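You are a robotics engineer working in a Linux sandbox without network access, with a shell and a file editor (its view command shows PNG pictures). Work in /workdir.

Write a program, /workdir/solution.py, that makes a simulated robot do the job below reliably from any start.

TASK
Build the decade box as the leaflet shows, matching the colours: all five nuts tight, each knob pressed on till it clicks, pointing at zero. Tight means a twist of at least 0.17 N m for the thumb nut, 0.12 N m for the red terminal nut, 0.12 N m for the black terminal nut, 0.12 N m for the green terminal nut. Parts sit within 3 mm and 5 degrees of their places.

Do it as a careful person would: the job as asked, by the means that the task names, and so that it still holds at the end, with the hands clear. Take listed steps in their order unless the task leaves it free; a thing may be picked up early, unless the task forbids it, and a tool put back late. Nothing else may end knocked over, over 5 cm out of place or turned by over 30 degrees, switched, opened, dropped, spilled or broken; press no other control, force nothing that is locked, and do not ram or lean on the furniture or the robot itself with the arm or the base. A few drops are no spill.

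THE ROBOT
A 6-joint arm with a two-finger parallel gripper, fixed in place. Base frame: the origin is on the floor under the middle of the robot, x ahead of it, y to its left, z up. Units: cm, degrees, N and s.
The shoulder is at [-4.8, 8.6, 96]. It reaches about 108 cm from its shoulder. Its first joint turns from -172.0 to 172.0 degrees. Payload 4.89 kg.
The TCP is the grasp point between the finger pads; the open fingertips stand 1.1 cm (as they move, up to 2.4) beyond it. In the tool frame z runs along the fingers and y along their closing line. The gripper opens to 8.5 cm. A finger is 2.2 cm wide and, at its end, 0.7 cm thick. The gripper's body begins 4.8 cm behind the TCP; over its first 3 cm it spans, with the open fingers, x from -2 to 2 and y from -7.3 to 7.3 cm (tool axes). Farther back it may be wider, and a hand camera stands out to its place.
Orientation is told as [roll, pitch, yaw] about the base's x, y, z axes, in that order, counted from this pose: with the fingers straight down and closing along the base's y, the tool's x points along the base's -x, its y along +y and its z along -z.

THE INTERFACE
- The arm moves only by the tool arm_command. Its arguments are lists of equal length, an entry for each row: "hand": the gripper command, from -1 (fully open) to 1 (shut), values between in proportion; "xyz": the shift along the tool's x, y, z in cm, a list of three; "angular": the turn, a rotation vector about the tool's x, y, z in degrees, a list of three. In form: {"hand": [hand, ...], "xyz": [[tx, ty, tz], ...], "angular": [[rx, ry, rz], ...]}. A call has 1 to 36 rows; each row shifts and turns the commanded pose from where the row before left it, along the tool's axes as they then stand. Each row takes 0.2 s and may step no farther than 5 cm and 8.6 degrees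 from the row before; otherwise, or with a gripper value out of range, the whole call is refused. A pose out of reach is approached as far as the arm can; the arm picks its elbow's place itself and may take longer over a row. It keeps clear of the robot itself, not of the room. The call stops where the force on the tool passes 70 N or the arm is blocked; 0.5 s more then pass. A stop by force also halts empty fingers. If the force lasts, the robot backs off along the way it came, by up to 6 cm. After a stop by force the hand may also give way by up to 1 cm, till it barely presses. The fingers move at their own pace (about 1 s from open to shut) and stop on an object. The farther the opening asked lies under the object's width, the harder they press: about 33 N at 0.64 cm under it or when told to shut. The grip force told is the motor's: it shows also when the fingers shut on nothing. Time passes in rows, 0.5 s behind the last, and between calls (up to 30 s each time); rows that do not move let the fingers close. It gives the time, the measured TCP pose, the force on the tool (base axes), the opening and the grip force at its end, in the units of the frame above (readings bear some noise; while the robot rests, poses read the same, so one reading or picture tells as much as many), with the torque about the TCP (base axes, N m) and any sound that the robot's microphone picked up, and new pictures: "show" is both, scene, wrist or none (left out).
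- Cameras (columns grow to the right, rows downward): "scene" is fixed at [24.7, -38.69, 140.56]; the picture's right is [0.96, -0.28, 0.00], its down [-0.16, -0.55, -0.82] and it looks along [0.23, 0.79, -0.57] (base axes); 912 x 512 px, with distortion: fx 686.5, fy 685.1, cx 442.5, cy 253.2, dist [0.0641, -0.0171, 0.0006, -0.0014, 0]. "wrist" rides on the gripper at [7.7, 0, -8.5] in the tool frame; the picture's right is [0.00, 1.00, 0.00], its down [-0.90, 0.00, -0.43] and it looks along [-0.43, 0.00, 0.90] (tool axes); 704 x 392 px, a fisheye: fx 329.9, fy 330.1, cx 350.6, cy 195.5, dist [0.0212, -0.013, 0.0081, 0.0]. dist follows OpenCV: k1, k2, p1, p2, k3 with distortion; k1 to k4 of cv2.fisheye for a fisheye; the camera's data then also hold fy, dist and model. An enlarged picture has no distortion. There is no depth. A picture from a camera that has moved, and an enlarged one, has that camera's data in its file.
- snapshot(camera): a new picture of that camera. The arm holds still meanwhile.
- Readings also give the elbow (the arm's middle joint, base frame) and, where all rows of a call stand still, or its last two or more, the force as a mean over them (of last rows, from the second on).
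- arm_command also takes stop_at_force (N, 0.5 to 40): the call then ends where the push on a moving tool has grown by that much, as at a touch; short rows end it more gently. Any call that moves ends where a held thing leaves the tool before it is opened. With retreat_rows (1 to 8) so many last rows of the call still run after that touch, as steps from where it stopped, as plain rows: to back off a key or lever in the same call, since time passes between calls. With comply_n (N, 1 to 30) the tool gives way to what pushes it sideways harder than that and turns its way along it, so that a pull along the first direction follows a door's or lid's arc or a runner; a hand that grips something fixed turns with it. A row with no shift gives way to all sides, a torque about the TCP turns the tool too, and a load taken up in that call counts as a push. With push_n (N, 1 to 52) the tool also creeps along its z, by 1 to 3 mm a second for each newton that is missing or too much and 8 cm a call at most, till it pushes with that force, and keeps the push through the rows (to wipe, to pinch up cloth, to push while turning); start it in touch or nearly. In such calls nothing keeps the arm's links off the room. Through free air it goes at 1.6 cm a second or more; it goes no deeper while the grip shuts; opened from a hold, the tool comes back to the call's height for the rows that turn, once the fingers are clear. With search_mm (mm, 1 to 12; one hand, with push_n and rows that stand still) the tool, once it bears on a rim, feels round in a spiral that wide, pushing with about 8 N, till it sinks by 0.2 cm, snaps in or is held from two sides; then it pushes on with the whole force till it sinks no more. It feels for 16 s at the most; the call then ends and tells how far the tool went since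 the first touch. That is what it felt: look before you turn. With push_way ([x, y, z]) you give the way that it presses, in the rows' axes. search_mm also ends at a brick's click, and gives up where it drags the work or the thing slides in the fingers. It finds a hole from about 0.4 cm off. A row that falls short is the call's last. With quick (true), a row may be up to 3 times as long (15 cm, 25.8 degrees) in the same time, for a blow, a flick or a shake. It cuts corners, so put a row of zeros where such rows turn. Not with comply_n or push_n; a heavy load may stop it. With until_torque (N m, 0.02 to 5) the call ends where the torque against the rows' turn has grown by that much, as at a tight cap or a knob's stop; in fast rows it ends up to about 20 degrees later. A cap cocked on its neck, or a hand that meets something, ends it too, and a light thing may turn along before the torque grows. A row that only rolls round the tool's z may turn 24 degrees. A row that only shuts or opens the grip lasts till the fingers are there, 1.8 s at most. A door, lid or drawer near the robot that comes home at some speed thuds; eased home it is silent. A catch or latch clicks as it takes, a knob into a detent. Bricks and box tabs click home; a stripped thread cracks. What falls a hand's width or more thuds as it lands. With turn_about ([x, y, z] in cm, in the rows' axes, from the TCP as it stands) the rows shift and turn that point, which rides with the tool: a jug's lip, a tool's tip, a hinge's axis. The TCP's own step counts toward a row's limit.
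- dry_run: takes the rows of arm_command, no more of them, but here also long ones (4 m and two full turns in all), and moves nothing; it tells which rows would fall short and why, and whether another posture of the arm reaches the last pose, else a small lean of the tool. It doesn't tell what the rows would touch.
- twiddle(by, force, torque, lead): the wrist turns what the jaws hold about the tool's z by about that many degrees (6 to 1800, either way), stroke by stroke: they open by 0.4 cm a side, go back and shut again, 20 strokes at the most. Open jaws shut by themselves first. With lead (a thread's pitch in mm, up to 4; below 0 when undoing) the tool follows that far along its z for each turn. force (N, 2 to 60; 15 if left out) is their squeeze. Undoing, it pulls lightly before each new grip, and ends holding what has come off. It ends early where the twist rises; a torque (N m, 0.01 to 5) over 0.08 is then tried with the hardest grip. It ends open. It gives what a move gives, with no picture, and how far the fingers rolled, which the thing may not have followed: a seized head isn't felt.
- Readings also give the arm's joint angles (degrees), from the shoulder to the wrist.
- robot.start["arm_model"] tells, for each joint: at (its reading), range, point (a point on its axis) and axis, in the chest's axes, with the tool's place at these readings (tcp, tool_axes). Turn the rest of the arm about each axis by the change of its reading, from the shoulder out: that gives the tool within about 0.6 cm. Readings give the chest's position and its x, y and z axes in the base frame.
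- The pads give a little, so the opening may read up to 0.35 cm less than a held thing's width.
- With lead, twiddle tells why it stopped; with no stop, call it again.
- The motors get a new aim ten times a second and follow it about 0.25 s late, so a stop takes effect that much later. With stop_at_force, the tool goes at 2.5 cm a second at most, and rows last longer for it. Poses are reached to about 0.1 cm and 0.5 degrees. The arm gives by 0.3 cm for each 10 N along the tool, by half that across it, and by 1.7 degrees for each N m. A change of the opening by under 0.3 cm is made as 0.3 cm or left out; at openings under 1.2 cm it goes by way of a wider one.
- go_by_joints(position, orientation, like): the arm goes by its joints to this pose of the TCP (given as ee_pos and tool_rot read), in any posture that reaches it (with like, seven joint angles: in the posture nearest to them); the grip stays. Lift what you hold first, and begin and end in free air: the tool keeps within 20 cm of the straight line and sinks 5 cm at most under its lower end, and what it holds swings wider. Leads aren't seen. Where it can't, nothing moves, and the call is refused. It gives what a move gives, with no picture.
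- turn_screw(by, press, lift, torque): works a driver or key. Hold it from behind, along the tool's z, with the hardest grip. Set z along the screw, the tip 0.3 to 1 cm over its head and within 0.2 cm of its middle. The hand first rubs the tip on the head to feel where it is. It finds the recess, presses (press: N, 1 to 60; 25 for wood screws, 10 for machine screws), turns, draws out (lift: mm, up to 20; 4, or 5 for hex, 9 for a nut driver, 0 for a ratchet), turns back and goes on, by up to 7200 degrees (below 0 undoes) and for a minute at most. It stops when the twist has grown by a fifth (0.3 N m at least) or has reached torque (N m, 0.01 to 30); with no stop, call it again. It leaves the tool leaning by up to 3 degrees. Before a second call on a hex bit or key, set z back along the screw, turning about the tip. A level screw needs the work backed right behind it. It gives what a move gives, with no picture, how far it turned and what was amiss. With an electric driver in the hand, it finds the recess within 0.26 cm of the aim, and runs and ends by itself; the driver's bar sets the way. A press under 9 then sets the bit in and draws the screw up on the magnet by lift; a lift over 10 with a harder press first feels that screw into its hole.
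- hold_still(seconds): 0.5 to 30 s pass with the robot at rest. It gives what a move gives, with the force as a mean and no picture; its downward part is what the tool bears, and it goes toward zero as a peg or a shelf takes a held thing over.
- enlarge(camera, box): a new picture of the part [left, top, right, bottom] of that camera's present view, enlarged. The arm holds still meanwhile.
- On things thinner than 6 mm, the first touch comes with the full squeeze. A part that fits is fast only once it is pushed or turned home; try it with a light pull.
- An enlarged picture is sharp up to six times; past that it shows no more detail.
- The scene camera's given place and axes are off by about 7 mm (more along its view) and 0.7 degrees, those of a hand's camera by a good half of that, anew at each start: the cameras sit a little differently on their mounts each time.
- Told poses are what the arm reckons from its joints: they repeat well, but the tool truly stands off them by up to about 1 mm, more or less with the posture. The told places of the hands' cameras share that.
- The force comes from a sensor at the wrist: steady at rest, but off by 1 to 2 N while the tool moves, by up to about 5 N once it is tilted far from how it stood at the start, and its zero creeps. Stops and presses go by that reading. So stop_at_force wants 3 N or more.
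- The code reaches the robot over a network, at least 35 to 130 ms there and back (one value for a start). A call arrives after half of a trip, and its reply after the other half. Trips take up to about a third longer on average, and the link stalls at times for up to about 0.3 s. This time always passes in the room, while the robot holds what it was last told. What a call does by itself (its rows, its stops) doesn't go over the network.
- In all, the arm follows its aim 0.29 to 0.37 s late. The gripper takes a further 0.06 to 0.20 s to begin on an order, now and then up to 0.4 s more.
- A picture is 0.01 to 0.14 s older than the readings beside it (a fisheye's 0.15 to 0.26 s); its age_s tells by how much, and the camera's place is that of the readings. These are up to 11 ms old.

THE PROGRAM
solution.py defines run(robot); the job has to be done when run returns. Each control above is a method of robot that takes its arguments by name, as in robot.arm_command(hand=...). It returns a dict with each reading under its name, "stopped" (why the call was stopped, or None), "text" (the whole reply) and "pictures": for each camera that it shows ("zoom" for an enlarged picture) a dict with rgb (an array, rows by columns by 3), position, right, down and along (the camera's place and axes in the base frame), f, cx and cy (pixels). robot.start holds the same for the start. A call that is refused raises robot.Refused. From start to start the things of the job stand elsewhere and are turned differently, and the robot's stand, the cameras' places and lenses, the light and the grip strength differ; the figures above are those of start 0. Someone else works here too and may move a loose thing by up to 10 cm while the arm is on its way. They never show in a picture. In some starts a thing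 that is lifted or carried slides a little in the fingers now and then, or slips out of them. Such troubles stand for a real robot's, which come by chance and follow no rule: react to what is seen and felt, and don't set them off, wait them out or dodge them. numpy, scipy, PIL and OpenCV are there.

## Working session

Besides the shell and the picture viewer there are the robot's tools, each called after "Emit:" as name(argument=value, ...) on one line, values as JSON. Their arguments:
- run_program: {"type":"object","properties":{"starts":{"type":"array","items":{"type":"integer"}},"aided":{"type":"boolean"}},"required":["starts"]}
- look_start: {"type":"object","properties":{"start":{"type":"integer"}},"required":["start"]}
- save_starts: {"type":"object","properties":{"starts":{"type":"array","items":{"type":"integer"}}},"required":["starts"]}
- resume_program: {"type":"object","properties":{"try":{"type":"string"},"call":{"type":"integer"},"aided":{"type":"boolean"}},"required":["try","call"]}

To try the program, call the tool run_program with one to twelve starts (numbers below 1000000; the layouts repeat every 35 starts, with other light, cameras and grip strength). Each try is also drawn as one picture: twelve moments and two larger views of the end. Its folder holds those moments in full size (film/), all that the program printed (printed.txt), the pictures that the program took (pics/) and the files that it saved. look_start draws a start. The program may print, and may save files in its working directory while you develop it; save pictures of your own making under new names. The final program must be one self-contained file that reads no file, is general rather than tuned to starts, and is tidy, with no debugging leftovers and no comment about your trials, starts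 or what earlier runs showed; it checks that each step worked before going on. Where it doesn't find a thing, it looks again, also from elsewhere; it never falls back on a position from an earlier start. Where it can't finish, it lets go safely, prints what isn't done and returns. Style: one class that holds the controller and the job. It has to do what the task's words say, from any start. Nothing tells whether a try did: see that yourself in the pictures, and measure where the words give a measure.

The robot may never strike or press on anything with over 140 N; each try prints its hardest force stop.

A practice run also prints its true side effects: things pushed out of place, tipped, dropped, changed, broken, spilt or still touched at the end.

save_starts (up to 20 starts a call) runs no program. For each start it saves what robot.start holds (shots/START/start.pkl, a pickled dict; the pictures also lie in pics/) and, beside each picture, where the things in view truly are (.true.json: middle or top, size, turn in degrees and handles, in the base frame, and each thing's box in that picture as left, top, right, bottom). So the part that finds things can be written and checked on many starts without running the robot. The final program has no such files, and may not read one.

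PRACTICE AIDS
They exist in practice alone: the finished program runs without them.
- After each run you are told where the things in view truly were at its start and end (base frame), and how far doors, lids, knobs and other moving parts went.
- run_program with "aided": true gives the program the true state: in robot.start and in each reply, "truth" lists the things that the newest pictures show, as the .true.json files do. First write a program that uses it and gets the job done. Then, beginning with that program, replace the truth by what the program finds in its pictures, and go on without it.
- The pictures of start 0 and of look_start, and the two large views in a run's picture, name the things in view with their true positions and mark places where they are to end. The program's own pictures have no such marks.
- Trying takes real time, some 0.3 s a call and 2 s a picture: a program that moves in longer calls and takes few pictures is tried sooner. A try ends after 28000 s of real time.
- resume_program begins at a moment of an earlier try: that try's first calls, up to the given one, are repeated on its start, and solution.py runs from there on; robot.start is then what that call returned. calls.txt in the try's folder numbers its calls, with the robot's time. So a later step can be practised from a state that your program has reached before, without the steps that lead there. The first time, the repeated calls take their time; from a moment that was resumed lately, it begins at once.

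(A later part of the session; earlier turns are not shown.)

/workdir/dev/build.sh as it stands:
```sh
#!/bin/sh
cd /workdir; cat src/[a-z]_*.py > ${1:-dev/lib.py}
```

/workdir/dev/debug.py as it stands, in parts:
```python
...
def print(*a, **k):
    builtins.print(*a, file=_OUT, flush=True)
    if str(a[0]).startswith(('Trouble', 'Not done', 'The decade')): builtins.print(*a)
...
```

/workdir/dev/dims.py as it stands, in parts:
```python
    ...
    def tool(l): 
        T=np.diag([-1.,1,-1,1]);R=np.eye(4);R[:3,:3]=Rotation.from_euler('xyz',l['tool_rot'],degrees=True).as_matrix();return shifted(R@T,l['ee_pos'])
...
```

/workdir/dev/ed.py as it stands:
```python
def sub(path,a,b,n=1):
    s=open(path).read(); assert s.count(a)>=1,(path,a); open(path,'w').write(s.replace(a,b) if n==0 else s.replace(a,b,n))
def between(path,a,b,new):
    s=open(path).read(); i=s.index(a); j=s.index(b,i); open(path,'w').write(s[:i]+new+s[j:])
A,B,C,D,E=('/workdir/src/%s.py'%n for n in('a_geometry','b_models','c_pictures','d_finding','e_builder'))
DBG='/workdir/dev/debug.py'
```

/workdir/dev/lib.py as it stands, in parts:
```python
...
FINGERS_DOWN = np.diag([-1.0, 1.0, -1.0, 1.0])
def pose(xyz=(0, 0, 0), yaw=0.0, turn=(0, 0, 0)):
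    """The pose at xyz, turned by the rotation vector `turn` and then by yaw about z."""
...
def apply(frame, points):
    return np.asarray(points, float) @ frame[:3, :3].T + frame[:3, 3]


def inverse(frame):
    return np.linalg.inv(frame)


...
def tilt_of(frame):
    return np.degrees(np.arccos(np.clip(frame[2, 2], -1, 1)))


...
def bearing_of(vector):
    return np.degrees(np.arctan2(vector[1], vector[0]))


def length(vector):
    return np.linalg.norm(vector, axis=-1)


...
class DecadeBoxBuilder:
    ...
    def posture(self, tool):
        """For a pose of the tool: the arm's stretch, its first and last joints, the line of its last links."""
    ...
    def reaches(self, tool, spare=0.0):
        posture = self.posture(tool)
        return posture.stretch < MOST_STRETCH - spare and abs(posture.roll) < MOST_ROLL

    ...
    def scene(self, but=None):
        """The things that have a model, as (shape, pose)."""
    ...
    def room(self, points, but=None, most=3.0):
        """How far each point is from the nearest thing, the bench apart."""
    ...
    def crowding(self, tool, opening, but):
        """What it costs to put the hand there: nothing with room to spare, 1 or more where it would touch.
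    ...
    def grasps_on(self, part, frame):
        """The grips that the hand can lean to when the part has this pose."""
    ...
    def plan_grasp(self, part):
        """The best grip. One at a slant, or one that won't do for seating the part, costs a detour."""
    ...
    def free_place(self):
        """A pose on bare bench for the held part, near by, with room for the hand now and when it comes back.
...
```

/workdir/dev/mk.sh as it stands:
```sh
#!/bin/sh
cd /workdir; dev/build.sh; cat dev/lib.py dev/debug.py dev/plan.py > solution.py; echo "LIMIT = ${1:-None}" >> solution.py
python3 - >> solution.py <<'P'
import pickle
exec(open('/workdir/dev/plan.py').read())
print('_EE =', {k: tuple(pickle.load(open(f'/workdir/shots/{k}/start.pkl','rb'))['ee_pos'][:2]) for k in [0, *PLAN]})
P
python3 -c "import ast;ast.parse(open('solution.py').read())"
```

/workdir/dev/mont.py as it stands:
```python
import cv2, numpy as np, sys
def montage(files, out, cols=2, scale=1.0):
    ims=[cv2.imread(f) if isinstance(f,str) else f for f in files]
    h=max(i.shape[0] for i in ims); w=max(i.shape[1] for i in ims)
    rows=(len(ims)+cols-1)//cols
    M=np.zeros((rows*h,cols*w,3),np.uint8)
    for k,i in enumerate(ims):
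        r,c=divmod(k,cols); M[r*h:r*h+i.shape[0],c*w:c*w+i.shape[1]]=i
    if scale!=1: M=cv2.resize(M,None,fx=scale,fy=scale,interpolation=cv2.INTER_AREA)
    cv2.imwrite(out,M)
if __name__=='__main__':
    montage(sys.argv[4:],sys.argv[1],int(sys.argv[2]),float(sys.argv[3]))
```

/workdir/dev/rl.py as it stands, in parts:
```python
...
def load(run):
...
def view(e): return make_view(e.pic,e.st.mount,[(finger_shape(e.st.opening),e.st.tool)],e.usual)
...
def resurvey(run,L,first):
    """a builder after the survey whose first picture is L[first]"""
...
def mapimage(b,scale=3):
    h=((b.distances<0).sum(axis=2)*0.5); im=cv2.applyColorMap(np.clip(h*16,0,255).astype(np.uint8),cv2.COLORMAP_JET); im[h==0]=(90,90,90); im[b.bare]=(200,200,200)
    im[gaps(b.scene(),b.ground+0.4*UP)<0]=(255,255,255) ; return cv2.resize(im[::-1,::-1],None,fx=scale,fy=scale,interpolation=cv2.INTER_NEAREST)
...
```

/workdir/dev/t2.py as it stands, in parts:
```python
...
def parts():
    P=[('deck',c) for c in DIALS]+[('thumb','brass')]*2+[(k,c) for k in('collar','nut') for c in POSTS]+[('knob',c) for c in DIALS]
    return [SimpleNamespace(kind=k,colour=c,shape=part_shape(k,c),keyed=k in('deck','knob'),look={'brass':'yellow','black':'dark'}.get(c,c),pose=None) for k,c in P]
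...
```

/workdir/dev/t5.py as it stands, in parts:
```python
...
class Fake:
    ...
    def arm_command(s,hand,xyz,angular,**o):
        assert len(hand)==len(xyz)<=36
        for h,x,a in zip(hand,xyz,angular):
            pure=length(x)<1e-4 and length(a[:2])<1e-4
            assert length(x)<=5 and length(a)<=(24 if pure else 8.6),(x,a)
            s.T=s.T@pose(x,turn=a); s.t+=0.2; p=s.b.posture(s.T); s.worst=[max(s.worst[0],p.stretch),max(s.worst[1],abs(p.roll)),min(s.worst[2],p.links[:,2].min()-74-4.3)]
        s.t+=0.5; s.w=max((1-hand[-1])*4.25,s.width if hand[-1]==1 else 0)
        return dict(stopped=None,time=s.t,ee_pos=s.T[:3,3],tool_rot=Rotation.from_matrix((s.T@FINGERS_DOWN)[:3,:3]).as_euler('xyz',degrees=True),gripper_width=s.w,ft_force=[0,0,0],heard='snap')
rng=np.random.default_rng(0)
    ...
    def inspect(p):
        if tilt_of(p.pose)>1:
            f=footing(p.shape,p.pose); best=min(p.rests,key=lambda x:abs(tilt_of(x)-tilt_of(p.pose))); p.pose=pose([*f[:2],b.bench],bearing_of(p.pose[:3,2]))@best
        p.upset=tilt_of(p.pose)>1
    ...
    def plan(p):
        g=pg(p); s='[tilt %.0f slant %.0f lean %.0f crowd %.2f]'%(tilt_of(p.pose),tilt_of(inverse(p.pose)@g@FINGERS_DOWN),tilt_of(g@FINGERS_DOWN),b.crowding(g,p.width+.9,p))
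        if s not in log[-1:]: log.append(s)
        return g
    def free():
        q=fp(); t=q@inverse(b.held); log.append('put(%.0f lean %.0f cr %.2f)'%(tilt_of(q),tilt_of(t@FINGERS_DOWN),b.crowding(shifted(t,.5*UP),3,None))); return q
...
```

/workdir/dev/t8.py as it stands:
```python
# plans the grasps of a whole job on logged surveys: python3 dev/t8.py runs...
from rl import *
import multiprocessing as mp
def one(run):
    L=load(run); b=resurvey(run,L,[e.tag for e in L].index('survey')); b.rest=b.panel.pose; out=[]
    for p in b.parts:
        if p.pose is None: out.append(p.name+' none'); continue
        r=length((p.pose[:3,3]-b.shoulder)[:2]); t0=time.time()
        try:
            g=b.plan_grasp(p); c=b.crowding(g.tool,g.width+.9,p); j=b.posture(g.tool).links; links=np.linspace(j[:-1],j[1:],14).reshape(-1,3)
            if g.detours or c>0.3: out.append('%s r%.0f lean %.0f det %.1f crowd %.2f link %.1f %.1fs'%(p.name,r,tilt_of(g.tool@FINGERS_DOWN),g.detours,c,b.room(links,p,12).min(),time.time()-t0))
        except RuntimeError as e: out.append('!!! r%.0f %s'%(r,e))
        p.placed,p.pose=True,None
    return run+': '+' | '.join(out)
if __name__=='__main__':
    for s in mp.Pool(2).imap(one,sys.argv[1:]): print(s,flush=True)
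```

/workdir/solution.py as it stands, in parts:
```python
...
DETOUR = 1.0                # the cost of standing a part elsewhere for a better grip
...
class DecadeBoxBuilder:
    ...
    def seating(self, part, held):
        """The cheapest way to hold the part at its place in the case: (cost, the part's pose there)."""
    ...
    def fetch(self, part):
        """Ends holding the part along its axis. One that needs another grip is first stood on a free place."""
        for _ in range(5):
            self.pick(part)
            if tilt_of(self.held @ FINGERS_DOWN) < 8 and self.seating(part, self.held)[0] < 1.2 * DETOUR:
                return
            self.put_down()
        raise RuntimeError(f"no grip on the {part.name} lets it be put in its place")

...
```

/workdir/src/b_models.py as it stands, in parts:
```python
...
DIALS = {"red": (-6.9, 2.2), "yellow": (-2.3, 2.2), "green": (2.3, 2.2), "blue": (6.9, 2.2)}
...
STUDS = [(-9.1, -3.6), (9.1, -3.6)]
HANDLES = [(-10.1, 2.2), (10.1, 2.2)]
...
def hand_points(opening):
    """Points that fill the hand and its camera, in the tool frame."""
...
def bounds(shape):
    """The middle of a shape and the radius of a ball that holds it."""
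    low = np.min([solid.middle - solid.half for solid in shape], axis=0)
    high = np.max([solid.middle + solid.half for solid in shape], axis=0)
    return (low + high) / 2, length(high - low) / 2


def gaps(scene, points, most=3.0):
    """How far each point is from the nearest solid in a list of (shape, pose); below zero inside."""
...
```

```bash
cd /workdir; OMP_NUM_THREADS=1 timeout 570 python3 dev/t8.py 020_start0 018_start1 020_start2 018_start3 025_start39 018_start5 018_start6 018_start7 025_start8 020_start9 025_start10 025_start11 020_start12 020_start13 020_start14 018_start15 020_start16 025_start17 025_start18 018_start19
```

```text
020_start0: yellow knob r100 lean 40 det 1.0 crowd 1.64 link 7.4 0.6s
018_start1: green deck r92 lean 15 det 1.0 crowd 0.00 link 12.0 0.1s | yellow knob r96 lean 15 det 1.0 crowd 0.00 link 12.0 0.2s
020_start2: yellow knob r93 lean 15 det 1.0 crowd 0.00 link 12.0 0.1s | blue knob r87 lean 0 det 0.0 crowd 0.31 link 12.0 0.3s
018_start3: green deck r101 lean 30 det 1.0 crowd 0.00 link 12.0 0.1s | yellow knob r97 lean 15 det 1.0 crowd 0.00 link 12.0 0.1s | green knob r94 lean 15 det 1.0 crowd 0.00 link 12.0 0.1s
025_start39: red deck r100 lean 30 det 1.0 crowd 0.00 link 12.0 0.1s | green deck r106 lean 40 det 1.3 crowd 0.00 link 10.1 0.2s | red knob r92 lean 15 det 1.0 crowd 0.00 link 12.0 0.1s | yellow knob r97 lean 15 det 1.0 crowd 0.00 link 12.0 0.1s | blue knob r103 lean 50 det 1.3 crowd 1.53 link 10.7 0.5s
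018_start5: red deck r94 lean 15 det 1.0 crowd 0.00 link 12.0 0.1s | green deck r100 lean 30 det 1.0 crowd 0.00 link 12.0 0.1s | red knob r92 lean 15 det 1.0 crowd 0.00 link 12.0 0.1s | yellow knob r93 lean 15 det 1.0 crowd 0.00 link 12.0 0.2s
018_start6: 
018_start7: yellow knob r89 lean 15 det 1.0 crowd 0.00 link 12.0 0.5s
025_start8: blue knob r87 lean 30 det 1.0 crowd 0.04 link 11.4 1.0s
020_start9: 
025_start10: red deck r99 lean 30 det 1.0 crowd 0.00 link 12.0 0.1s | blue deck r97 lean 15 det 1.0 crowd 0.00 link 12.0 0.1s | yellow knob r106 lean 40 det 1.3 crowd 0.60 link 6.8 0.2s | blue knob r93 lean 15 det 1.0 crowd 0.00 link 12.0 0.1s
025_start11: yellow knob r93 lean 15 det 1.0 crowd 0.00 link 12.0 0.1s
020_start12: blue deck r93 lean 15 det 1.0 crowd 0.00 link 12.0 0.1s | yellow knob r93 lean 30 det 1.0 crowd 0.00 link 11.2 0.4s
020_start13: 
020_start14: 
018_start15: blue deck r94 lean 15 det 1.0 crowd 0.00 link 12.0 0.1s
020_start16: red deck r102 lean 40 det 1.0 crowd 0.18 link 12.0 0.3s | yellow knob r99 lean 30 det 1.0 crowd 0.00 link 11.9 0.1s | blue knob r95 lean 15 det 1.0 crowd 0.00 link 12.0 0.2s
025_start17: green deck r93 lean 30 det 1.0 crowd 0.03 link 12.0 0.3s | yellow knob r99 lean 30 det 1.0 crowd 0.08 link 11.2 0.3s
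025_start18: green deck r99 lean 40 det 1.0 crowd 0.23 link 12.0 0.4s | yellow knob r92 lean 15 det 1.0 crowd 0.00 link 12.0 0.2s
018_start19: yellow deck r100 lean 30 det 1.0 crowd 0.03 link 12.0 0.1s | green deck r93 lean 15 det 1.0 crowd 0.00 link 12.0 0.1s | brass thumb nut r91 lean 0 det 0.0 crowd 0.61 link 12.0 0.2s | yellow knob r99 lean 30 det 1.0 crowd 0.00 link 12.0 0.1s | blue knob r96 lean 15 det 1.0 crowd 0.00 link 12.0 0.1s
```

```bash
cd /workdir/dev; cat > _a.py <<'P'
from rl import *
ims=[]
for run,pi in (('020_start0',14),('025_start39',16),('025_start10',14),('018_start19',5)):
    L=load(run); b=resurvey(run,L,[e.tag for e in L].index('survey')); b.rest=b.panel.pose
    for p in b.parts[:pi]: p.placed,p.pose=True,None
    p=b.parts[pi]; G=[g for g in b.grasps_on(p,p.pose) if b.reaches(g.tool,0.3)]
    for g in G: g.c=b.crowding(g.tool,g.width+.9,p)
    G.sort(key=lambda g:g.c+g.cost); print(run,p.pose[:3,3],len(G))
    im=mapimage(b,6)
    def px(p):
        c=apply(inverse(b.site),p)[...,:2]/0.5+(np.array(b.bare.shape)-1)/2
        return np.stack([(b.bare.shape[1]-1-c[...,1])*6+3,(b.bare.shape[0]-1-c[...,0])*6+3],-1).astype(int)
    for g in G[:4]:
        P=hand_points(g.width+.9); H=apply(g.tool,P); r=b.room(H,p); i=r.argmin()
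        print('  lean %.0f head %.0f det %.1f c %.2f stretch %.1f'%(tilt_of(g.tool@FINGERS_DOWN),bearing_of(g.tool[:3,2]),g.detours,g.c,b.posture(g.tool).stretch),'gap %.2f model %.2f'%(r[i],gaps(b.scene(p),H).min()),P[i],H[i])
    for q in px(apply(G[0].tool,hand_points(G[0].width+.9))): cv2.circle(im,tuple(map(int,q)),1,(255,0,255),-1)
    c=px(p.pose[:3,3]); ims.append(cv2.getRectSubPix(im,(400,400),(float(c[0]),float(c[1]))))
cv2.imwrite('/workdir/view/m.png',np.hstack(ims))
P
python3 _a.py
```

```text
020_start0 [81.301 66.238 74.045] 170
  lean 40 head 36 det 1.0 c 1.64 stretch 75.5 gap 0.09 model 3.00 [-0.667  6.5   -3.675] [75.287 69.882 80.331]
  lean 30 head 1 det 1.0 c 1.78 stretch 80.9 gap -0.01 model 3.00 [ 2.     6.5   -5.256] [76.142 72.618 80.722]
  lean 30 head 36 det 1.3 c 1.68 stretch 77.3 gap 0.02 model 3.00 [-0.667  6.5   -3.675] [75.348 69.927 80.386]
  lean 30 head 36 det 1.0 c 3.02 stretch 78.0 gap -0.24 model 3.00 [-0.667  6.5   -3.675] [75.912 70.342 80.686]
025_start39 [67.459 82.252 74.06 ] 110
  lean 50 head 15 det 1.3 c 1.53 stretch 80.1 gap 0.05 model 3.00 [1.1   2.45  2.325] [68.805 80.071 75.991]
  lean 40 head 15 det 1.3 c 1.84 stretch 80.9 gap -0.02 model 3.00 [-1.1   -2.45   2.325] [68.855 80.084 75.728]
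  lean 40 head 15 det 1.3 c 1.84 stretch 80.9 gap -0.02 model 3.00 [1.1   2.45  2.325] [68.855 80.084 75.728]
  lean 50 head 20 det 1.3 c 2.89 stretch 79.2 gap -0.22 model 3.00 [1.1   2.45  2.325] [68.99  80.196 75.991]
025_start10 [91.651 62.399 74.023] 17
  lean 40 head 26 det 1.3 c 0.60 stretch 80.9 gap 1.77 model 1.77 [ 10.1  -1.4 -11.4] [77.3   53.943 79.006]
  lean 40 head 51 det 1.3 c 0.67 stretch 80.8 gap 0.86 model 0.86 [ -5.3     0.84  -10.375] [84.532 52.38  81.306]
  lean 40 head 46 det 1.3 c 0.76 stretch 80.6 gap 0.77 model 0.77 [ -5.3     2.52  -10.375] [84.888 51.865 81.306]
  lean 40 head 31 det 1.3 c 0.84 stretch 80.6 gap 0.64 model 0.64 [ 10.1  -1.4 -11.4] [78.092 52.725 79.006]
018_start19 [77.502 23.99  74.085] 928
  lean 0 head 0 det 0.0 c 0.00 stretch 64.4 gap 1.20 model 1.20 [-1.9   4.94 -1.56] [73.828 27.8   78.699]
  lean 0 head 0 det 0.0 c 0.00 stretch 64.4 gap 1.57 model 1.57 [-1.9   4.94 -1.56] [73.51  27.465 78.699]
  lean 0 head 0 det 0.0 c 0.00 stretch 64.4 gap 1.96 model 1.96 [-1.9   4.94 -1.56] [73.222 27.104 78.699]
  lean 0 head 0 det 0.0 c 0.00 stretch 64.4 gap 2.37 model 2.37 [-1.9   4.94 -1.56] [72.967 26.719 78.699]
```

View /workdir/view/m.png

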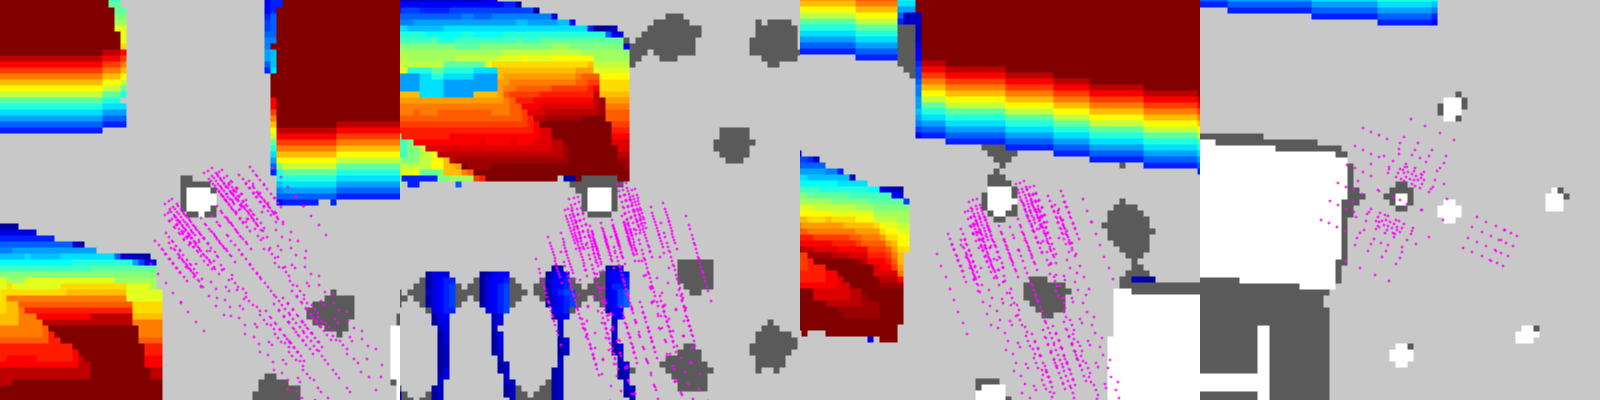

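```bash
cd /workdir/dev; cat > _a.py <<'P'
from rl import *
for run,pi,t in (('025_start84',1,100),('025_start77',2,130),('025_start39',16,1525),('025_start17',3,280),('025_start17',14,1480),('025_start39',2,100)):
    L=load(run)
    j=[i for i,e in enumerate(L) if e.tag=='survey' and L[i-1].tag!='survey' and e.st.time>t][0]
    b=resurvey(run,L,j); part=b.parts[pi]; part.upset=True; b.rest=b.rest if b.rest is not None else b.panel.pose
    I=[e for e in L[j:] if e.tag=='inspect']; it=iter(I); part.pose=I[0].st.parts[pi][1]
    b.travel=lambda *a,**k:None; b.zoom_on=lambda *a: view(next(it)); b.inspect(part)
    print(run,part.name,apply(part.pose,bounds(part.shape)[0]),'tilt %.0f'%tilt_of(part.pose),'key',-part.pose[:3,1],[(x['centre'],x['tilt']) for x in I[0].truth if part.name.split()[0] in x['name'] and part.kind in x['name']])
    t0=time.time()
    try: g=b.plan_grasp(part)
    except RuntimeError as e: print('  ',e); continue
    print('   lean %.0f det %.1f w %.2f crowd %.2f'%(tilt_of(g.tool@FINGERS_DOWN),g.detours,g.width,b.crowding(g.tool,g.width+.9,part)),'%.1fs'%(time.time()-t0))
    b.tool=b.aim=g.tool; b.load=part; b.held=inverse(g.tool)@part.pose; b.taken_from=part.pose; part.pose=None; b.opening=g.width; t0=time.time()
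    q=b.free_place(); print('   put',q[:3,3],'tilt %.0f lean %.0f'%(tilt_of(q),tilt_of(q@inverse(b.held)@FINGERS_DOWN)),q is b.taken_from,'%.1fs'%(time.time()-t0))
P
python3 _a.py; python3 - <<'P'
from ed import *
T='/workdir/dev/t5.py'
sub(T,"g=pg(p); s=","G=pg(p); g=G.tool; r.width=G.width; s=")
sub(T,"b.crowding(g,p.width+.9,p))","b.crowding(g,G.width+.9,p))+('' if G.width==p.width else 'ROUGH')")
sub(T,"        return g\n","        return G\n")
sub(T,"return dict(stopped=None,","return dict(stopped=None,text='',")
P
cd ..; OMP_NUM_THREADS=1 timeout 500 python3 dev/t5.py 025_start39 > view/a.txt 2>&1 & OMP_NUM_THREADS=1 timeout 500 python3 dev/t5.py 025_start10 > view/b.txt 2>&1; wait; cat view/a.txt view/b.txt | cut -c1-330
```

```text
025_start84 yellow deck [62.487 40.056 76.279] tilt 111 key [-0.35   0.102  0.931] [([62.6, 40.2, 75.7], 111)]
   lean 19 det 2.4 w 2.97 crowd 0.65 0.6s
   put [49.842 22.928 75.668] tilt 94 lean 36 False 0.7s
025_start77 green deck [83.836 -2.214 75.809] tilt 92 key [ 0.014 -0.028  1.   ] [([83.9, -2.3, 75.8], 92)]
   lean 28 det 2.4 w 2.97 crowd 0.56 0.6s
   put [81.32   3.432 75.548] tilt 92 lean 28 False 0.3s
025_start39 blue knob [65.481 82.806 75.458] tilt 89 key [ 0.233  0.972 -0.033] []
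   lean 38 det 2.8 w 1.79 crowd 13.18 0.3s
   put [57.638 69.064 75.439] tilt 90 lean 0 False 0.2s
025_start17 blue deck [45.755 31.127 75.663] tilt 111 key [ 0.173 -0.377  0.91 ] [([46.0, 31.1, 75.5], 112)]
   lean 16 det 2.4 w 2.97 crowd 2.79 0.4s
   put [52.498 31.661 75.569] tilt 92 lean 8 False 0.3s
025_start17 yellow knob [80.363 65.623 74.947] tilt 0 key [ 0.68   0.734 -0.   ] [([80.5, 65.5, 74.9], 0)]
   lean 30 det 1.3 w 2.50 crowd 0.15 0.6s
   put [69.963 57.481 74.052] tilt 0 lean 30 False 0.2s
025_start39 green deck [71.61  51.68  76.885] tilt 63 key [ 0.412  0.199 -0.889] [([71.7, 51.3, 77.6], 64)]
   lean 3 det 2.8 w 2.97 crowd 0.09 0.9s
   put [73.61  39.183 76.339] tilt 101 lean 41 False 0.2s
red deck r 100 [tilt 92 slant 90 lean 30 crowd 0.00]ROUGH put(92 lean 30 cr 0.00) [tilt 92 slant 50 lean 42 crowd 0.01] put(11 lean 39 cr 0.00) [tilt 0 slant 0 lean 0 crowd 0.00] [ 81. 152.  11.] 1s
yellow deck r 84 [tilt 92 slant 90 lean 2 crowd 0.00] put(92 lean 2 cr 0.00) [tilt 92 slant 50 lean 42 crowd 0.01] put(11 lean 39 cr 0.00) [tilt 0 slant 0 lean 0 crowd 0.00] [ 78. 169.   9.] 1s
green deck r 106 TROUBLE the green deck is out of reach [ 0  0 99] 0s
blue deck r 89 [tilt 92 slant 50 lean 42 crowd 0.05] put(11 lean 39 cr 0.00) [tilt 0 slant 0 lean 0 crowd 0.00] [81. 64. 14.] 1s
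brass thumb nut r 86 [tilt 180 slant 140 lean 40 crowd 0.00] put(101 lean 39 cr 0.05) [tilt 90 slant 50 lean 40 crowd 0.00] put(11 lean 39 cr 0.01) [tilt 0 slant 0 lean 0 crowd 0.00] [ 73. 124.  11.] 1s
brass thumb nut r 72 [tilt 180 slant 140 lean 40 crowd 0.00] put(101 lean 39 cr 0.00) [tilt 90 slant 50 lean 40 crowd 0.00] put(11 lean 39 cr 0.00) [tilt 0 slant 0 lean 0 crowd 0.00] [ 70. 153.  10.] 1s
red collar r 62 [tilt 90 slant 50 lean 40 crowd 0.00] put(11 lean 39 cr 0.00) [tilt 0 slant 0 lean 0 crowd 0.00] [ 67. 156.  10.] 1s
black collar r 74 [tilt 90 slant 50 lean 40 crowd 0.00] put(11 lean 39 cr 0.00) [tilt 0 slant 0 lean 0 crowd 0.00] [ 68. 149.  12.] 1s
green collar r 77 [tilt 90 slant 90 lean 0 crowd 0.00] put(90 lean 0 cr 0.00) [tilt 90 slant 50 lean 40 crowd 0.00] put(11 lean 39 cr 0.00) [tilt 0 slant 0 lean 0 crowd 0.00] [ 81. 126.   9.] 1s
red terminal nut r 54 [tilt 90 slant 50 lean 40 crowd 0.26] put(11 lean 39 cr 0.00) [tilt 0 slant 0 lean 0 crowd 0.00] [64.  5.  9.] 0s
black terminal nut r 70 [tilt 180 slant 140 lean 40 crowd 0.00] put(101 lean 39 cr 0.00) [tilt 90 slant 50 lean 40 crowd 0.00] put(11 lean 39 cr 0.00) [tilt 0 slant 0 lean 0 crowd 0.00] [73. 58. 11.] 1s
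green terminal nut r 58 [tilt 180 slant 140 lean 40 crowd 0.00] put(101 lean 39 cr 0.00) [tilt 90 slant 50 lean 40 crowd 0.00] put(11 lean 39 cr 0.00) [tilt 0 slant 0 lean 0 crowd 0.00] [ 57. 111.  13.] 1s
red knob r 92 [tilt 90 slant 50 lean 40 crowd 0.00] put(11 lean 39 cr 0.00) [tilt 0 slant 0 lean 0 crowd 0.00] [ 70. 150.  11.] 1s
yellow knob r 97 [tilt 90 slant 50 lean 41 crowd 0.02] put(11 lean 39 cr 0.00) [tilt 0 slant 0 lean 0 crowd 0.00] [ 80. 164.  13.] 1s
green knob r 82 [tilt 90 slant 90 lean 0 crowd 0.00] put(90 lean 0 cr 0.00) [tilt 90 slant 50 lean 40 crowd 0.00] put(11 lean 39 cr 0.00) [tilt 0 slant 0 lean 0 crowd 0.00] [ 80. 164.  10.] 1s
blue knob r 103 [tilt 90 slant 50 lean 41 crowd 7.60] put(11 lean 39 cr 0.00) [tilt 0 slant 0 lean 0 crowd 0.00] [80. 52. 10.] 1s
red deck r 99 [tilt 92 slant 90 lean 20 crowd 0.00]ROUGH put(92 lean 20 cr 0.00) [tilt 92 slant 50 lean 42 crowd 0.01] put(11 lean 39 cr 0.00) [tilt 0 slant 0 lean 0 crowd 0.00] [ 81. 148.  10.] 1s
yellow deck r 80 [tilt 92 slant 90 lean 10 crowd 0.00] put(92 lean 10 cr 0.00) [tilt 92 slant 50 lean 42 crowd 0.00] put(11 lean 39 cr 0.00) [tilt 0 slant 0 lean 0 crowd 0.00] [ 78. 160.   9.] 1s
green deck r 80 [tilt 92 slant 50 lean 42 crowd 0.00] put(11 lean 39 cr 0.00) [tilt 0 slant 0 lean 0 crowd 0.00] [ 75. 155.  15.] 1s
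blue deck r 97 [tilt 92 slant 90 lean 20 crowd 0.00]ROUGH put(92 lean 20 cr 0.00) [tilt 92 slant 50 lean 42 crowd 0.00] put(11 lean 39 cr 0.00) [tilt 0 slant 0 lean 0 crowd 0.00] [80. 68. 16.] 1s
brass thumb nut r 69 [tilt 180 slant 140 lean 40 crowd 0.00] put(101 lean 39 cr 0.00) [tilt 90 slant 50 lean 40 crowd 0.00] put(11 lean 39 cr 0.00) [tilt 0 slant 0 lean 0 crowd 0.00] [73. 20. 10.] 1s
brass thumb nut r 79 [tilt 180 slant 140 lean 40 crowd 0.00] put(101 lean 39 cr 0.00) [tilt 90 slant 50 lean 40 crowd 0.00] put(11 lean 39 cr 0.01) [tilt 0 slant 0 lean 0 crowd 0.00] [ 78. 115.  10.] 1s
red collar r 75 [tilt 90 slant 90 lean 0 crowd 0.00] put(90 lean 0 cr 0.00) [tilt 90 slant 50 lean 40 crowd 0.00] put(11 lean 39 cr 0.00) [tilt 0 slant 0 lean 0 crowd 0.00] [ 75. 121.  13.] 1s
black collar r 66 [tilt 90 slant 50 lean 40 crowd 0.00] put(11 lean 39 cr 0.00) [tilt 0 slant 0 lean 0 crowd 0.00] [ 75. 120.  16.] 1s
green collar r 67 [tilt 90 slant 90 lean 0 crowd 0.00] put(90 lean 0 cr 0.00) [tilt 90 slant 50 lean 40 crowd 0.00] put(11 lean 39 cr 0.00) [tilt 0 slant 0 lean 0 crowd 0.00] [74. 95.  9.] 1s
red terminal nut r 73 [tilt 90 slant 90 lean 0 crowd 0.00] put(90 lean 0 cr 0.00) [tilt 90 slant 50 lean 40 crowd 0.00] put(11 lean 39 cr 0.00) [tilt 0 slant 0 lean 0 crowd 0.00] [78. 20.  9.] 1s
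black terminal nut r 79 [tilt 180 slant 140 lean 40 crowd 0.00] put(101 lean 39 cr 0.00) [tilt 90 slant 50 lean 40 crowd 0.00] put(11 lean 39 cr 0.00) [tilt 0 slant 0 lean 0 crowd 0.00] [81. 54. 10.] 1s
green terminal nut r 63 [tilt 180 slant 140 lean 40 crowd 0.00] put(101 lean 39 cr 0.00) [tilt 90 slant 50 lean 40 crowd 0.00] put(11 lean 39 cr 0.00) [tilt 0 slant 0 lean 0 crowd 0.00] [63. 98. 12.] 1s
red knob r 86 [tilt 90 slant 50 lean 40 crowd 0.10] put(11 lean 39 cr 0.00) [tilt 0 slant 0 lean 0 crowd 0.00] [ 80. 166.  10.] 1s
yellow knob r 106 TROUBLE the yellow knob is out of reach [ 0  0 99] 0s
green knob r 90 [tilt 90 slant 90 lean 0 crowd 0.00] put(90 lean 0 cr 0.00) [tilt 90 slant 50 lean 40 crowd 0.00] put(11 lean 39 cr 0.00) [tilt 0 slant 0 lean 0 crowd 0.00] [80. 79. 13.] 1s
blue knob r 93 [tilt 90 slant 50 lean 40 crowd 0.00] put(11 lean 39 cr 0.00) [tilt 0 slant 0 lean 0 crowd 0.00] [80. 81. 11.] 1s
```

```bash
cd /workdir/dev; cat > _a.py <<'P'
from rl import *
import json,glob
for k in range(20):
    t=json.load(open(glob.glob(f'../shots/{k}/pics/*scene*.true.json')[0])); T=t if isinstance(t,list) else t['things']
    c=[x for x in T if 'case' in x['name']]; p=[x for x in T if 'panel' in x['name']]
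    if not c or not p: print(k,'?'); continue
    C=pose([*c[0]['centre'][:2],74],c[0]['yaw']); P=pose([*p[0]['centre'][:2],74],p[0]['yaw'])
    r=lambda F,pts:[round(float(length(apply(F,[*q,0])[:2]-[6,0])),1) for q in pts]
    print(k,c[0]['centre'][:2],c[0]['yaw'],'dials',r(C,DIALS.values()),'studs',r(C,STUDS),'handles',r(C,HANDLES),'| panel',p[0]['centre'][:2],p[0]['yaw'],r(P,HANDLES))
P
python3 _a.py
```

```text
0 [64.7, 39.6] -90.0 dials [76.6, 73.9, 71.4, 69.1] studs [73.5, 63.0] handles [78.6, 67.7] | panel [50.2, 40.1] -92.0 [68.5, 54.9]
1 [74.5, 36.2] -90.0 dials [82.8, 80.5, 78.4, 76.5] studs [79.1, 70.3] handles [84.5, 75.4] | panel [53.4, 36.3] -105.0 [69.2, 53.6]
2 [69.3, 37.5] 102.0 dials [69.5, 70.8, 72.3, 74.1] studs [74.7, 80.2] handles [68.8, 75.4] | panel [53.7, 36.3] -90.0 [68.1, 56.4]
3 [65.6, 57.1] 98.0 dials [76.8, 79.4, 82.2, 85.1] studs [80.7, 90.9] handles [75.2, 87.2] | panel [50.3, 54.7] -86.0 [79.5, 65.1]
4 [68.5, 54.2] -89.0 dials [88.9, 85.9, 83.0, 80.3] studs [86.3, 74.3] handles [91.1, 78.5] | panel [53.3, 50.5] -92.0 [78.4, 63.6]
5 [67.9, 51.4] -81.0 dials [86.0, 83.5, 81.2, 79.1] studs [82.6, 73.0] handles [87.8, 77.8] | panel [52.6, 49.9] -87.0 [77.1, 63.5]
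6 [65.4, 44.5] -95.0 dials [80.5, 77.4, 74.4, 71.6] studs [78.1, 65.6] handles [82.8, 69.7] | panel [49.5, 51.4] -88.0 [76.5, 61.9]
7 [72.6, -25.8] -133.0 dials [76.2, 74.3, 72.7, 71.3] studs [72.1, 65.1] handles [77.7, 70.5] | panel [63.4, -9.6] -130.0 [65.7, 55.8]
8 [56.4, 42.8] -89.0 dials [72.3, 69.3, 66.4, 63.8] studs [69.7, 57.8] handles [74.5, 62.1] | panel [42.1, 42.8] -89.0 [65.2, 50.5]
9 [67.7, 36.7] -92.0 dials [77.5, 74.9, 72.5, 70.3] studs [74.3, 64.1] handles [79.4, 68.9] | panel [53.9, 39.9] -90.0 [70.8, 58.3]
10 [79.5, 41.2] -90.0 dials [89.7, 87.3, 85.1, 83.1] studs [86.1, 76.9] handles [91.4, 81.8] | panel [62.3, 41.5] -85.0 [77.4, 67.3]
11 [64.1, 44.0] -89.0 dials [78.8, 76.0, 73.4, 70.9] studs [75.9, 64.8] handles [80.9, 69.3] | panel [50.3, 49.0] -85.0 [74.8, 61.4]
12 [64.1, 47.3] -91.0 dials [81.1, 78.1, 75.2, 72.5] studs [78.6, 66.5] handles [83.4, 70.7] | panel [43.6, 48.5] -85.0 [70.5, 56.1]
13 [58.1, 44.0] -97.0 dials [74.8, 71.4, 68.1, 64.9] studs [73.0, 59.2] handles [77.3, 62.9] | panel [43.4, 46.4] -88.0 [68.9, 54.0]
14 [63.9, 37.7] -94.0 dials [75.1, 72.2, 69.5, 67.0] studs [72.3, 60.9] handles [77.2, 65.4] | panel [49.8, 39.6] -87.0 [67.4, 55.2]
15 [67.6, 44.6] 84.0 dials [69.9, 72.9, 76.0, 79.3] studs [73.2, 84.9] handles [67.9, 81.7] | panel [53.0, 46.2] -90.0 [74.8, 61.0]
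16 [78.9, 42.5] -91.0 dials [90.0, 87.5, 85.1, 83.0] studs [86.6, 76.8] handles [91.8, 81.6] | panel [63.0, 34.3] -84.0 [73.3, 65.0]
17 [68.9, 40.7] -91.0 dials [80.7, 78.0, 75.5, 73.2] studs [77.6, 67.1] handles [82.7, 71.8] | panel [54.4, 45.9] -98.0 [76.1, 60.7]
18 [62.6, 51.5] -89.0 dials [82.8, 79.7, 76.7, 73.9] studs [80.4, 68.0] handles [85.1, 72.1] | panel [48.1, 46.9] -87.0 [71.9, 58.1]
19 [76.9, 40.0] -96.0 dials [87.3, 84.5, 81.9, 79.5] studs [84.3, 73.4] handles [89.3, 77.9] | panel [63.0, 41.2] -90.0 [78.3, 66.9]
```

```bash
cd /workdir/dev; cat > _e.py <<'P'
from ed import *
sub(E,'''            if tilt_of(self.held @ FINGERS_DOWN) < 8 and self.seating(part, self.held)[0] < 1.2 * DETOUR:
''','''            upright = tilt_of(self.held @ FINGERS_DOWN) < 8 and abs(self.opening - part.width) < 0.35
            if upright and self.seating(part, self.held)[0] < 1.2 * DETOUR:
''')
P
python3 _e.py; cat > plan.py <<'P'
# part index: 0-3 decks, 4 panel, 5-6 thumb nuts, 7-9 collars, 10-12 terminal nuts, 13-16 knobs
PLAN = {17: {3: 0.15, 6: 0.1, 10: 0.1, 14: 0.0},
        77: {2: 0.0, 4: 0.5, 8: 0.0, 12: 0.05, 16: 0.0},
        84: {1: 0.7, 5: 0.8, 9: 0.0, 13: 0.9},
        16: {0: 0.0, 6: 0.0, 7: 0.0, 14: 0.0},
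        3: {2: 0.0, 5: 0.0, 11: 0.6, 15: 0.0},
        19: {1: 0.0, 6: 0.0, 9: 0.0, 16: 0.0},
        5: {3: 0.85, 8: 0.9, 10: 0.0, 13: 0.0}}
DRAG = {}
P
./mk.sh; cd ..; rm -rf dev/src_026; cp -r src dev/src_026; python3 -c "
import solution"
```

```text
(no output)
```

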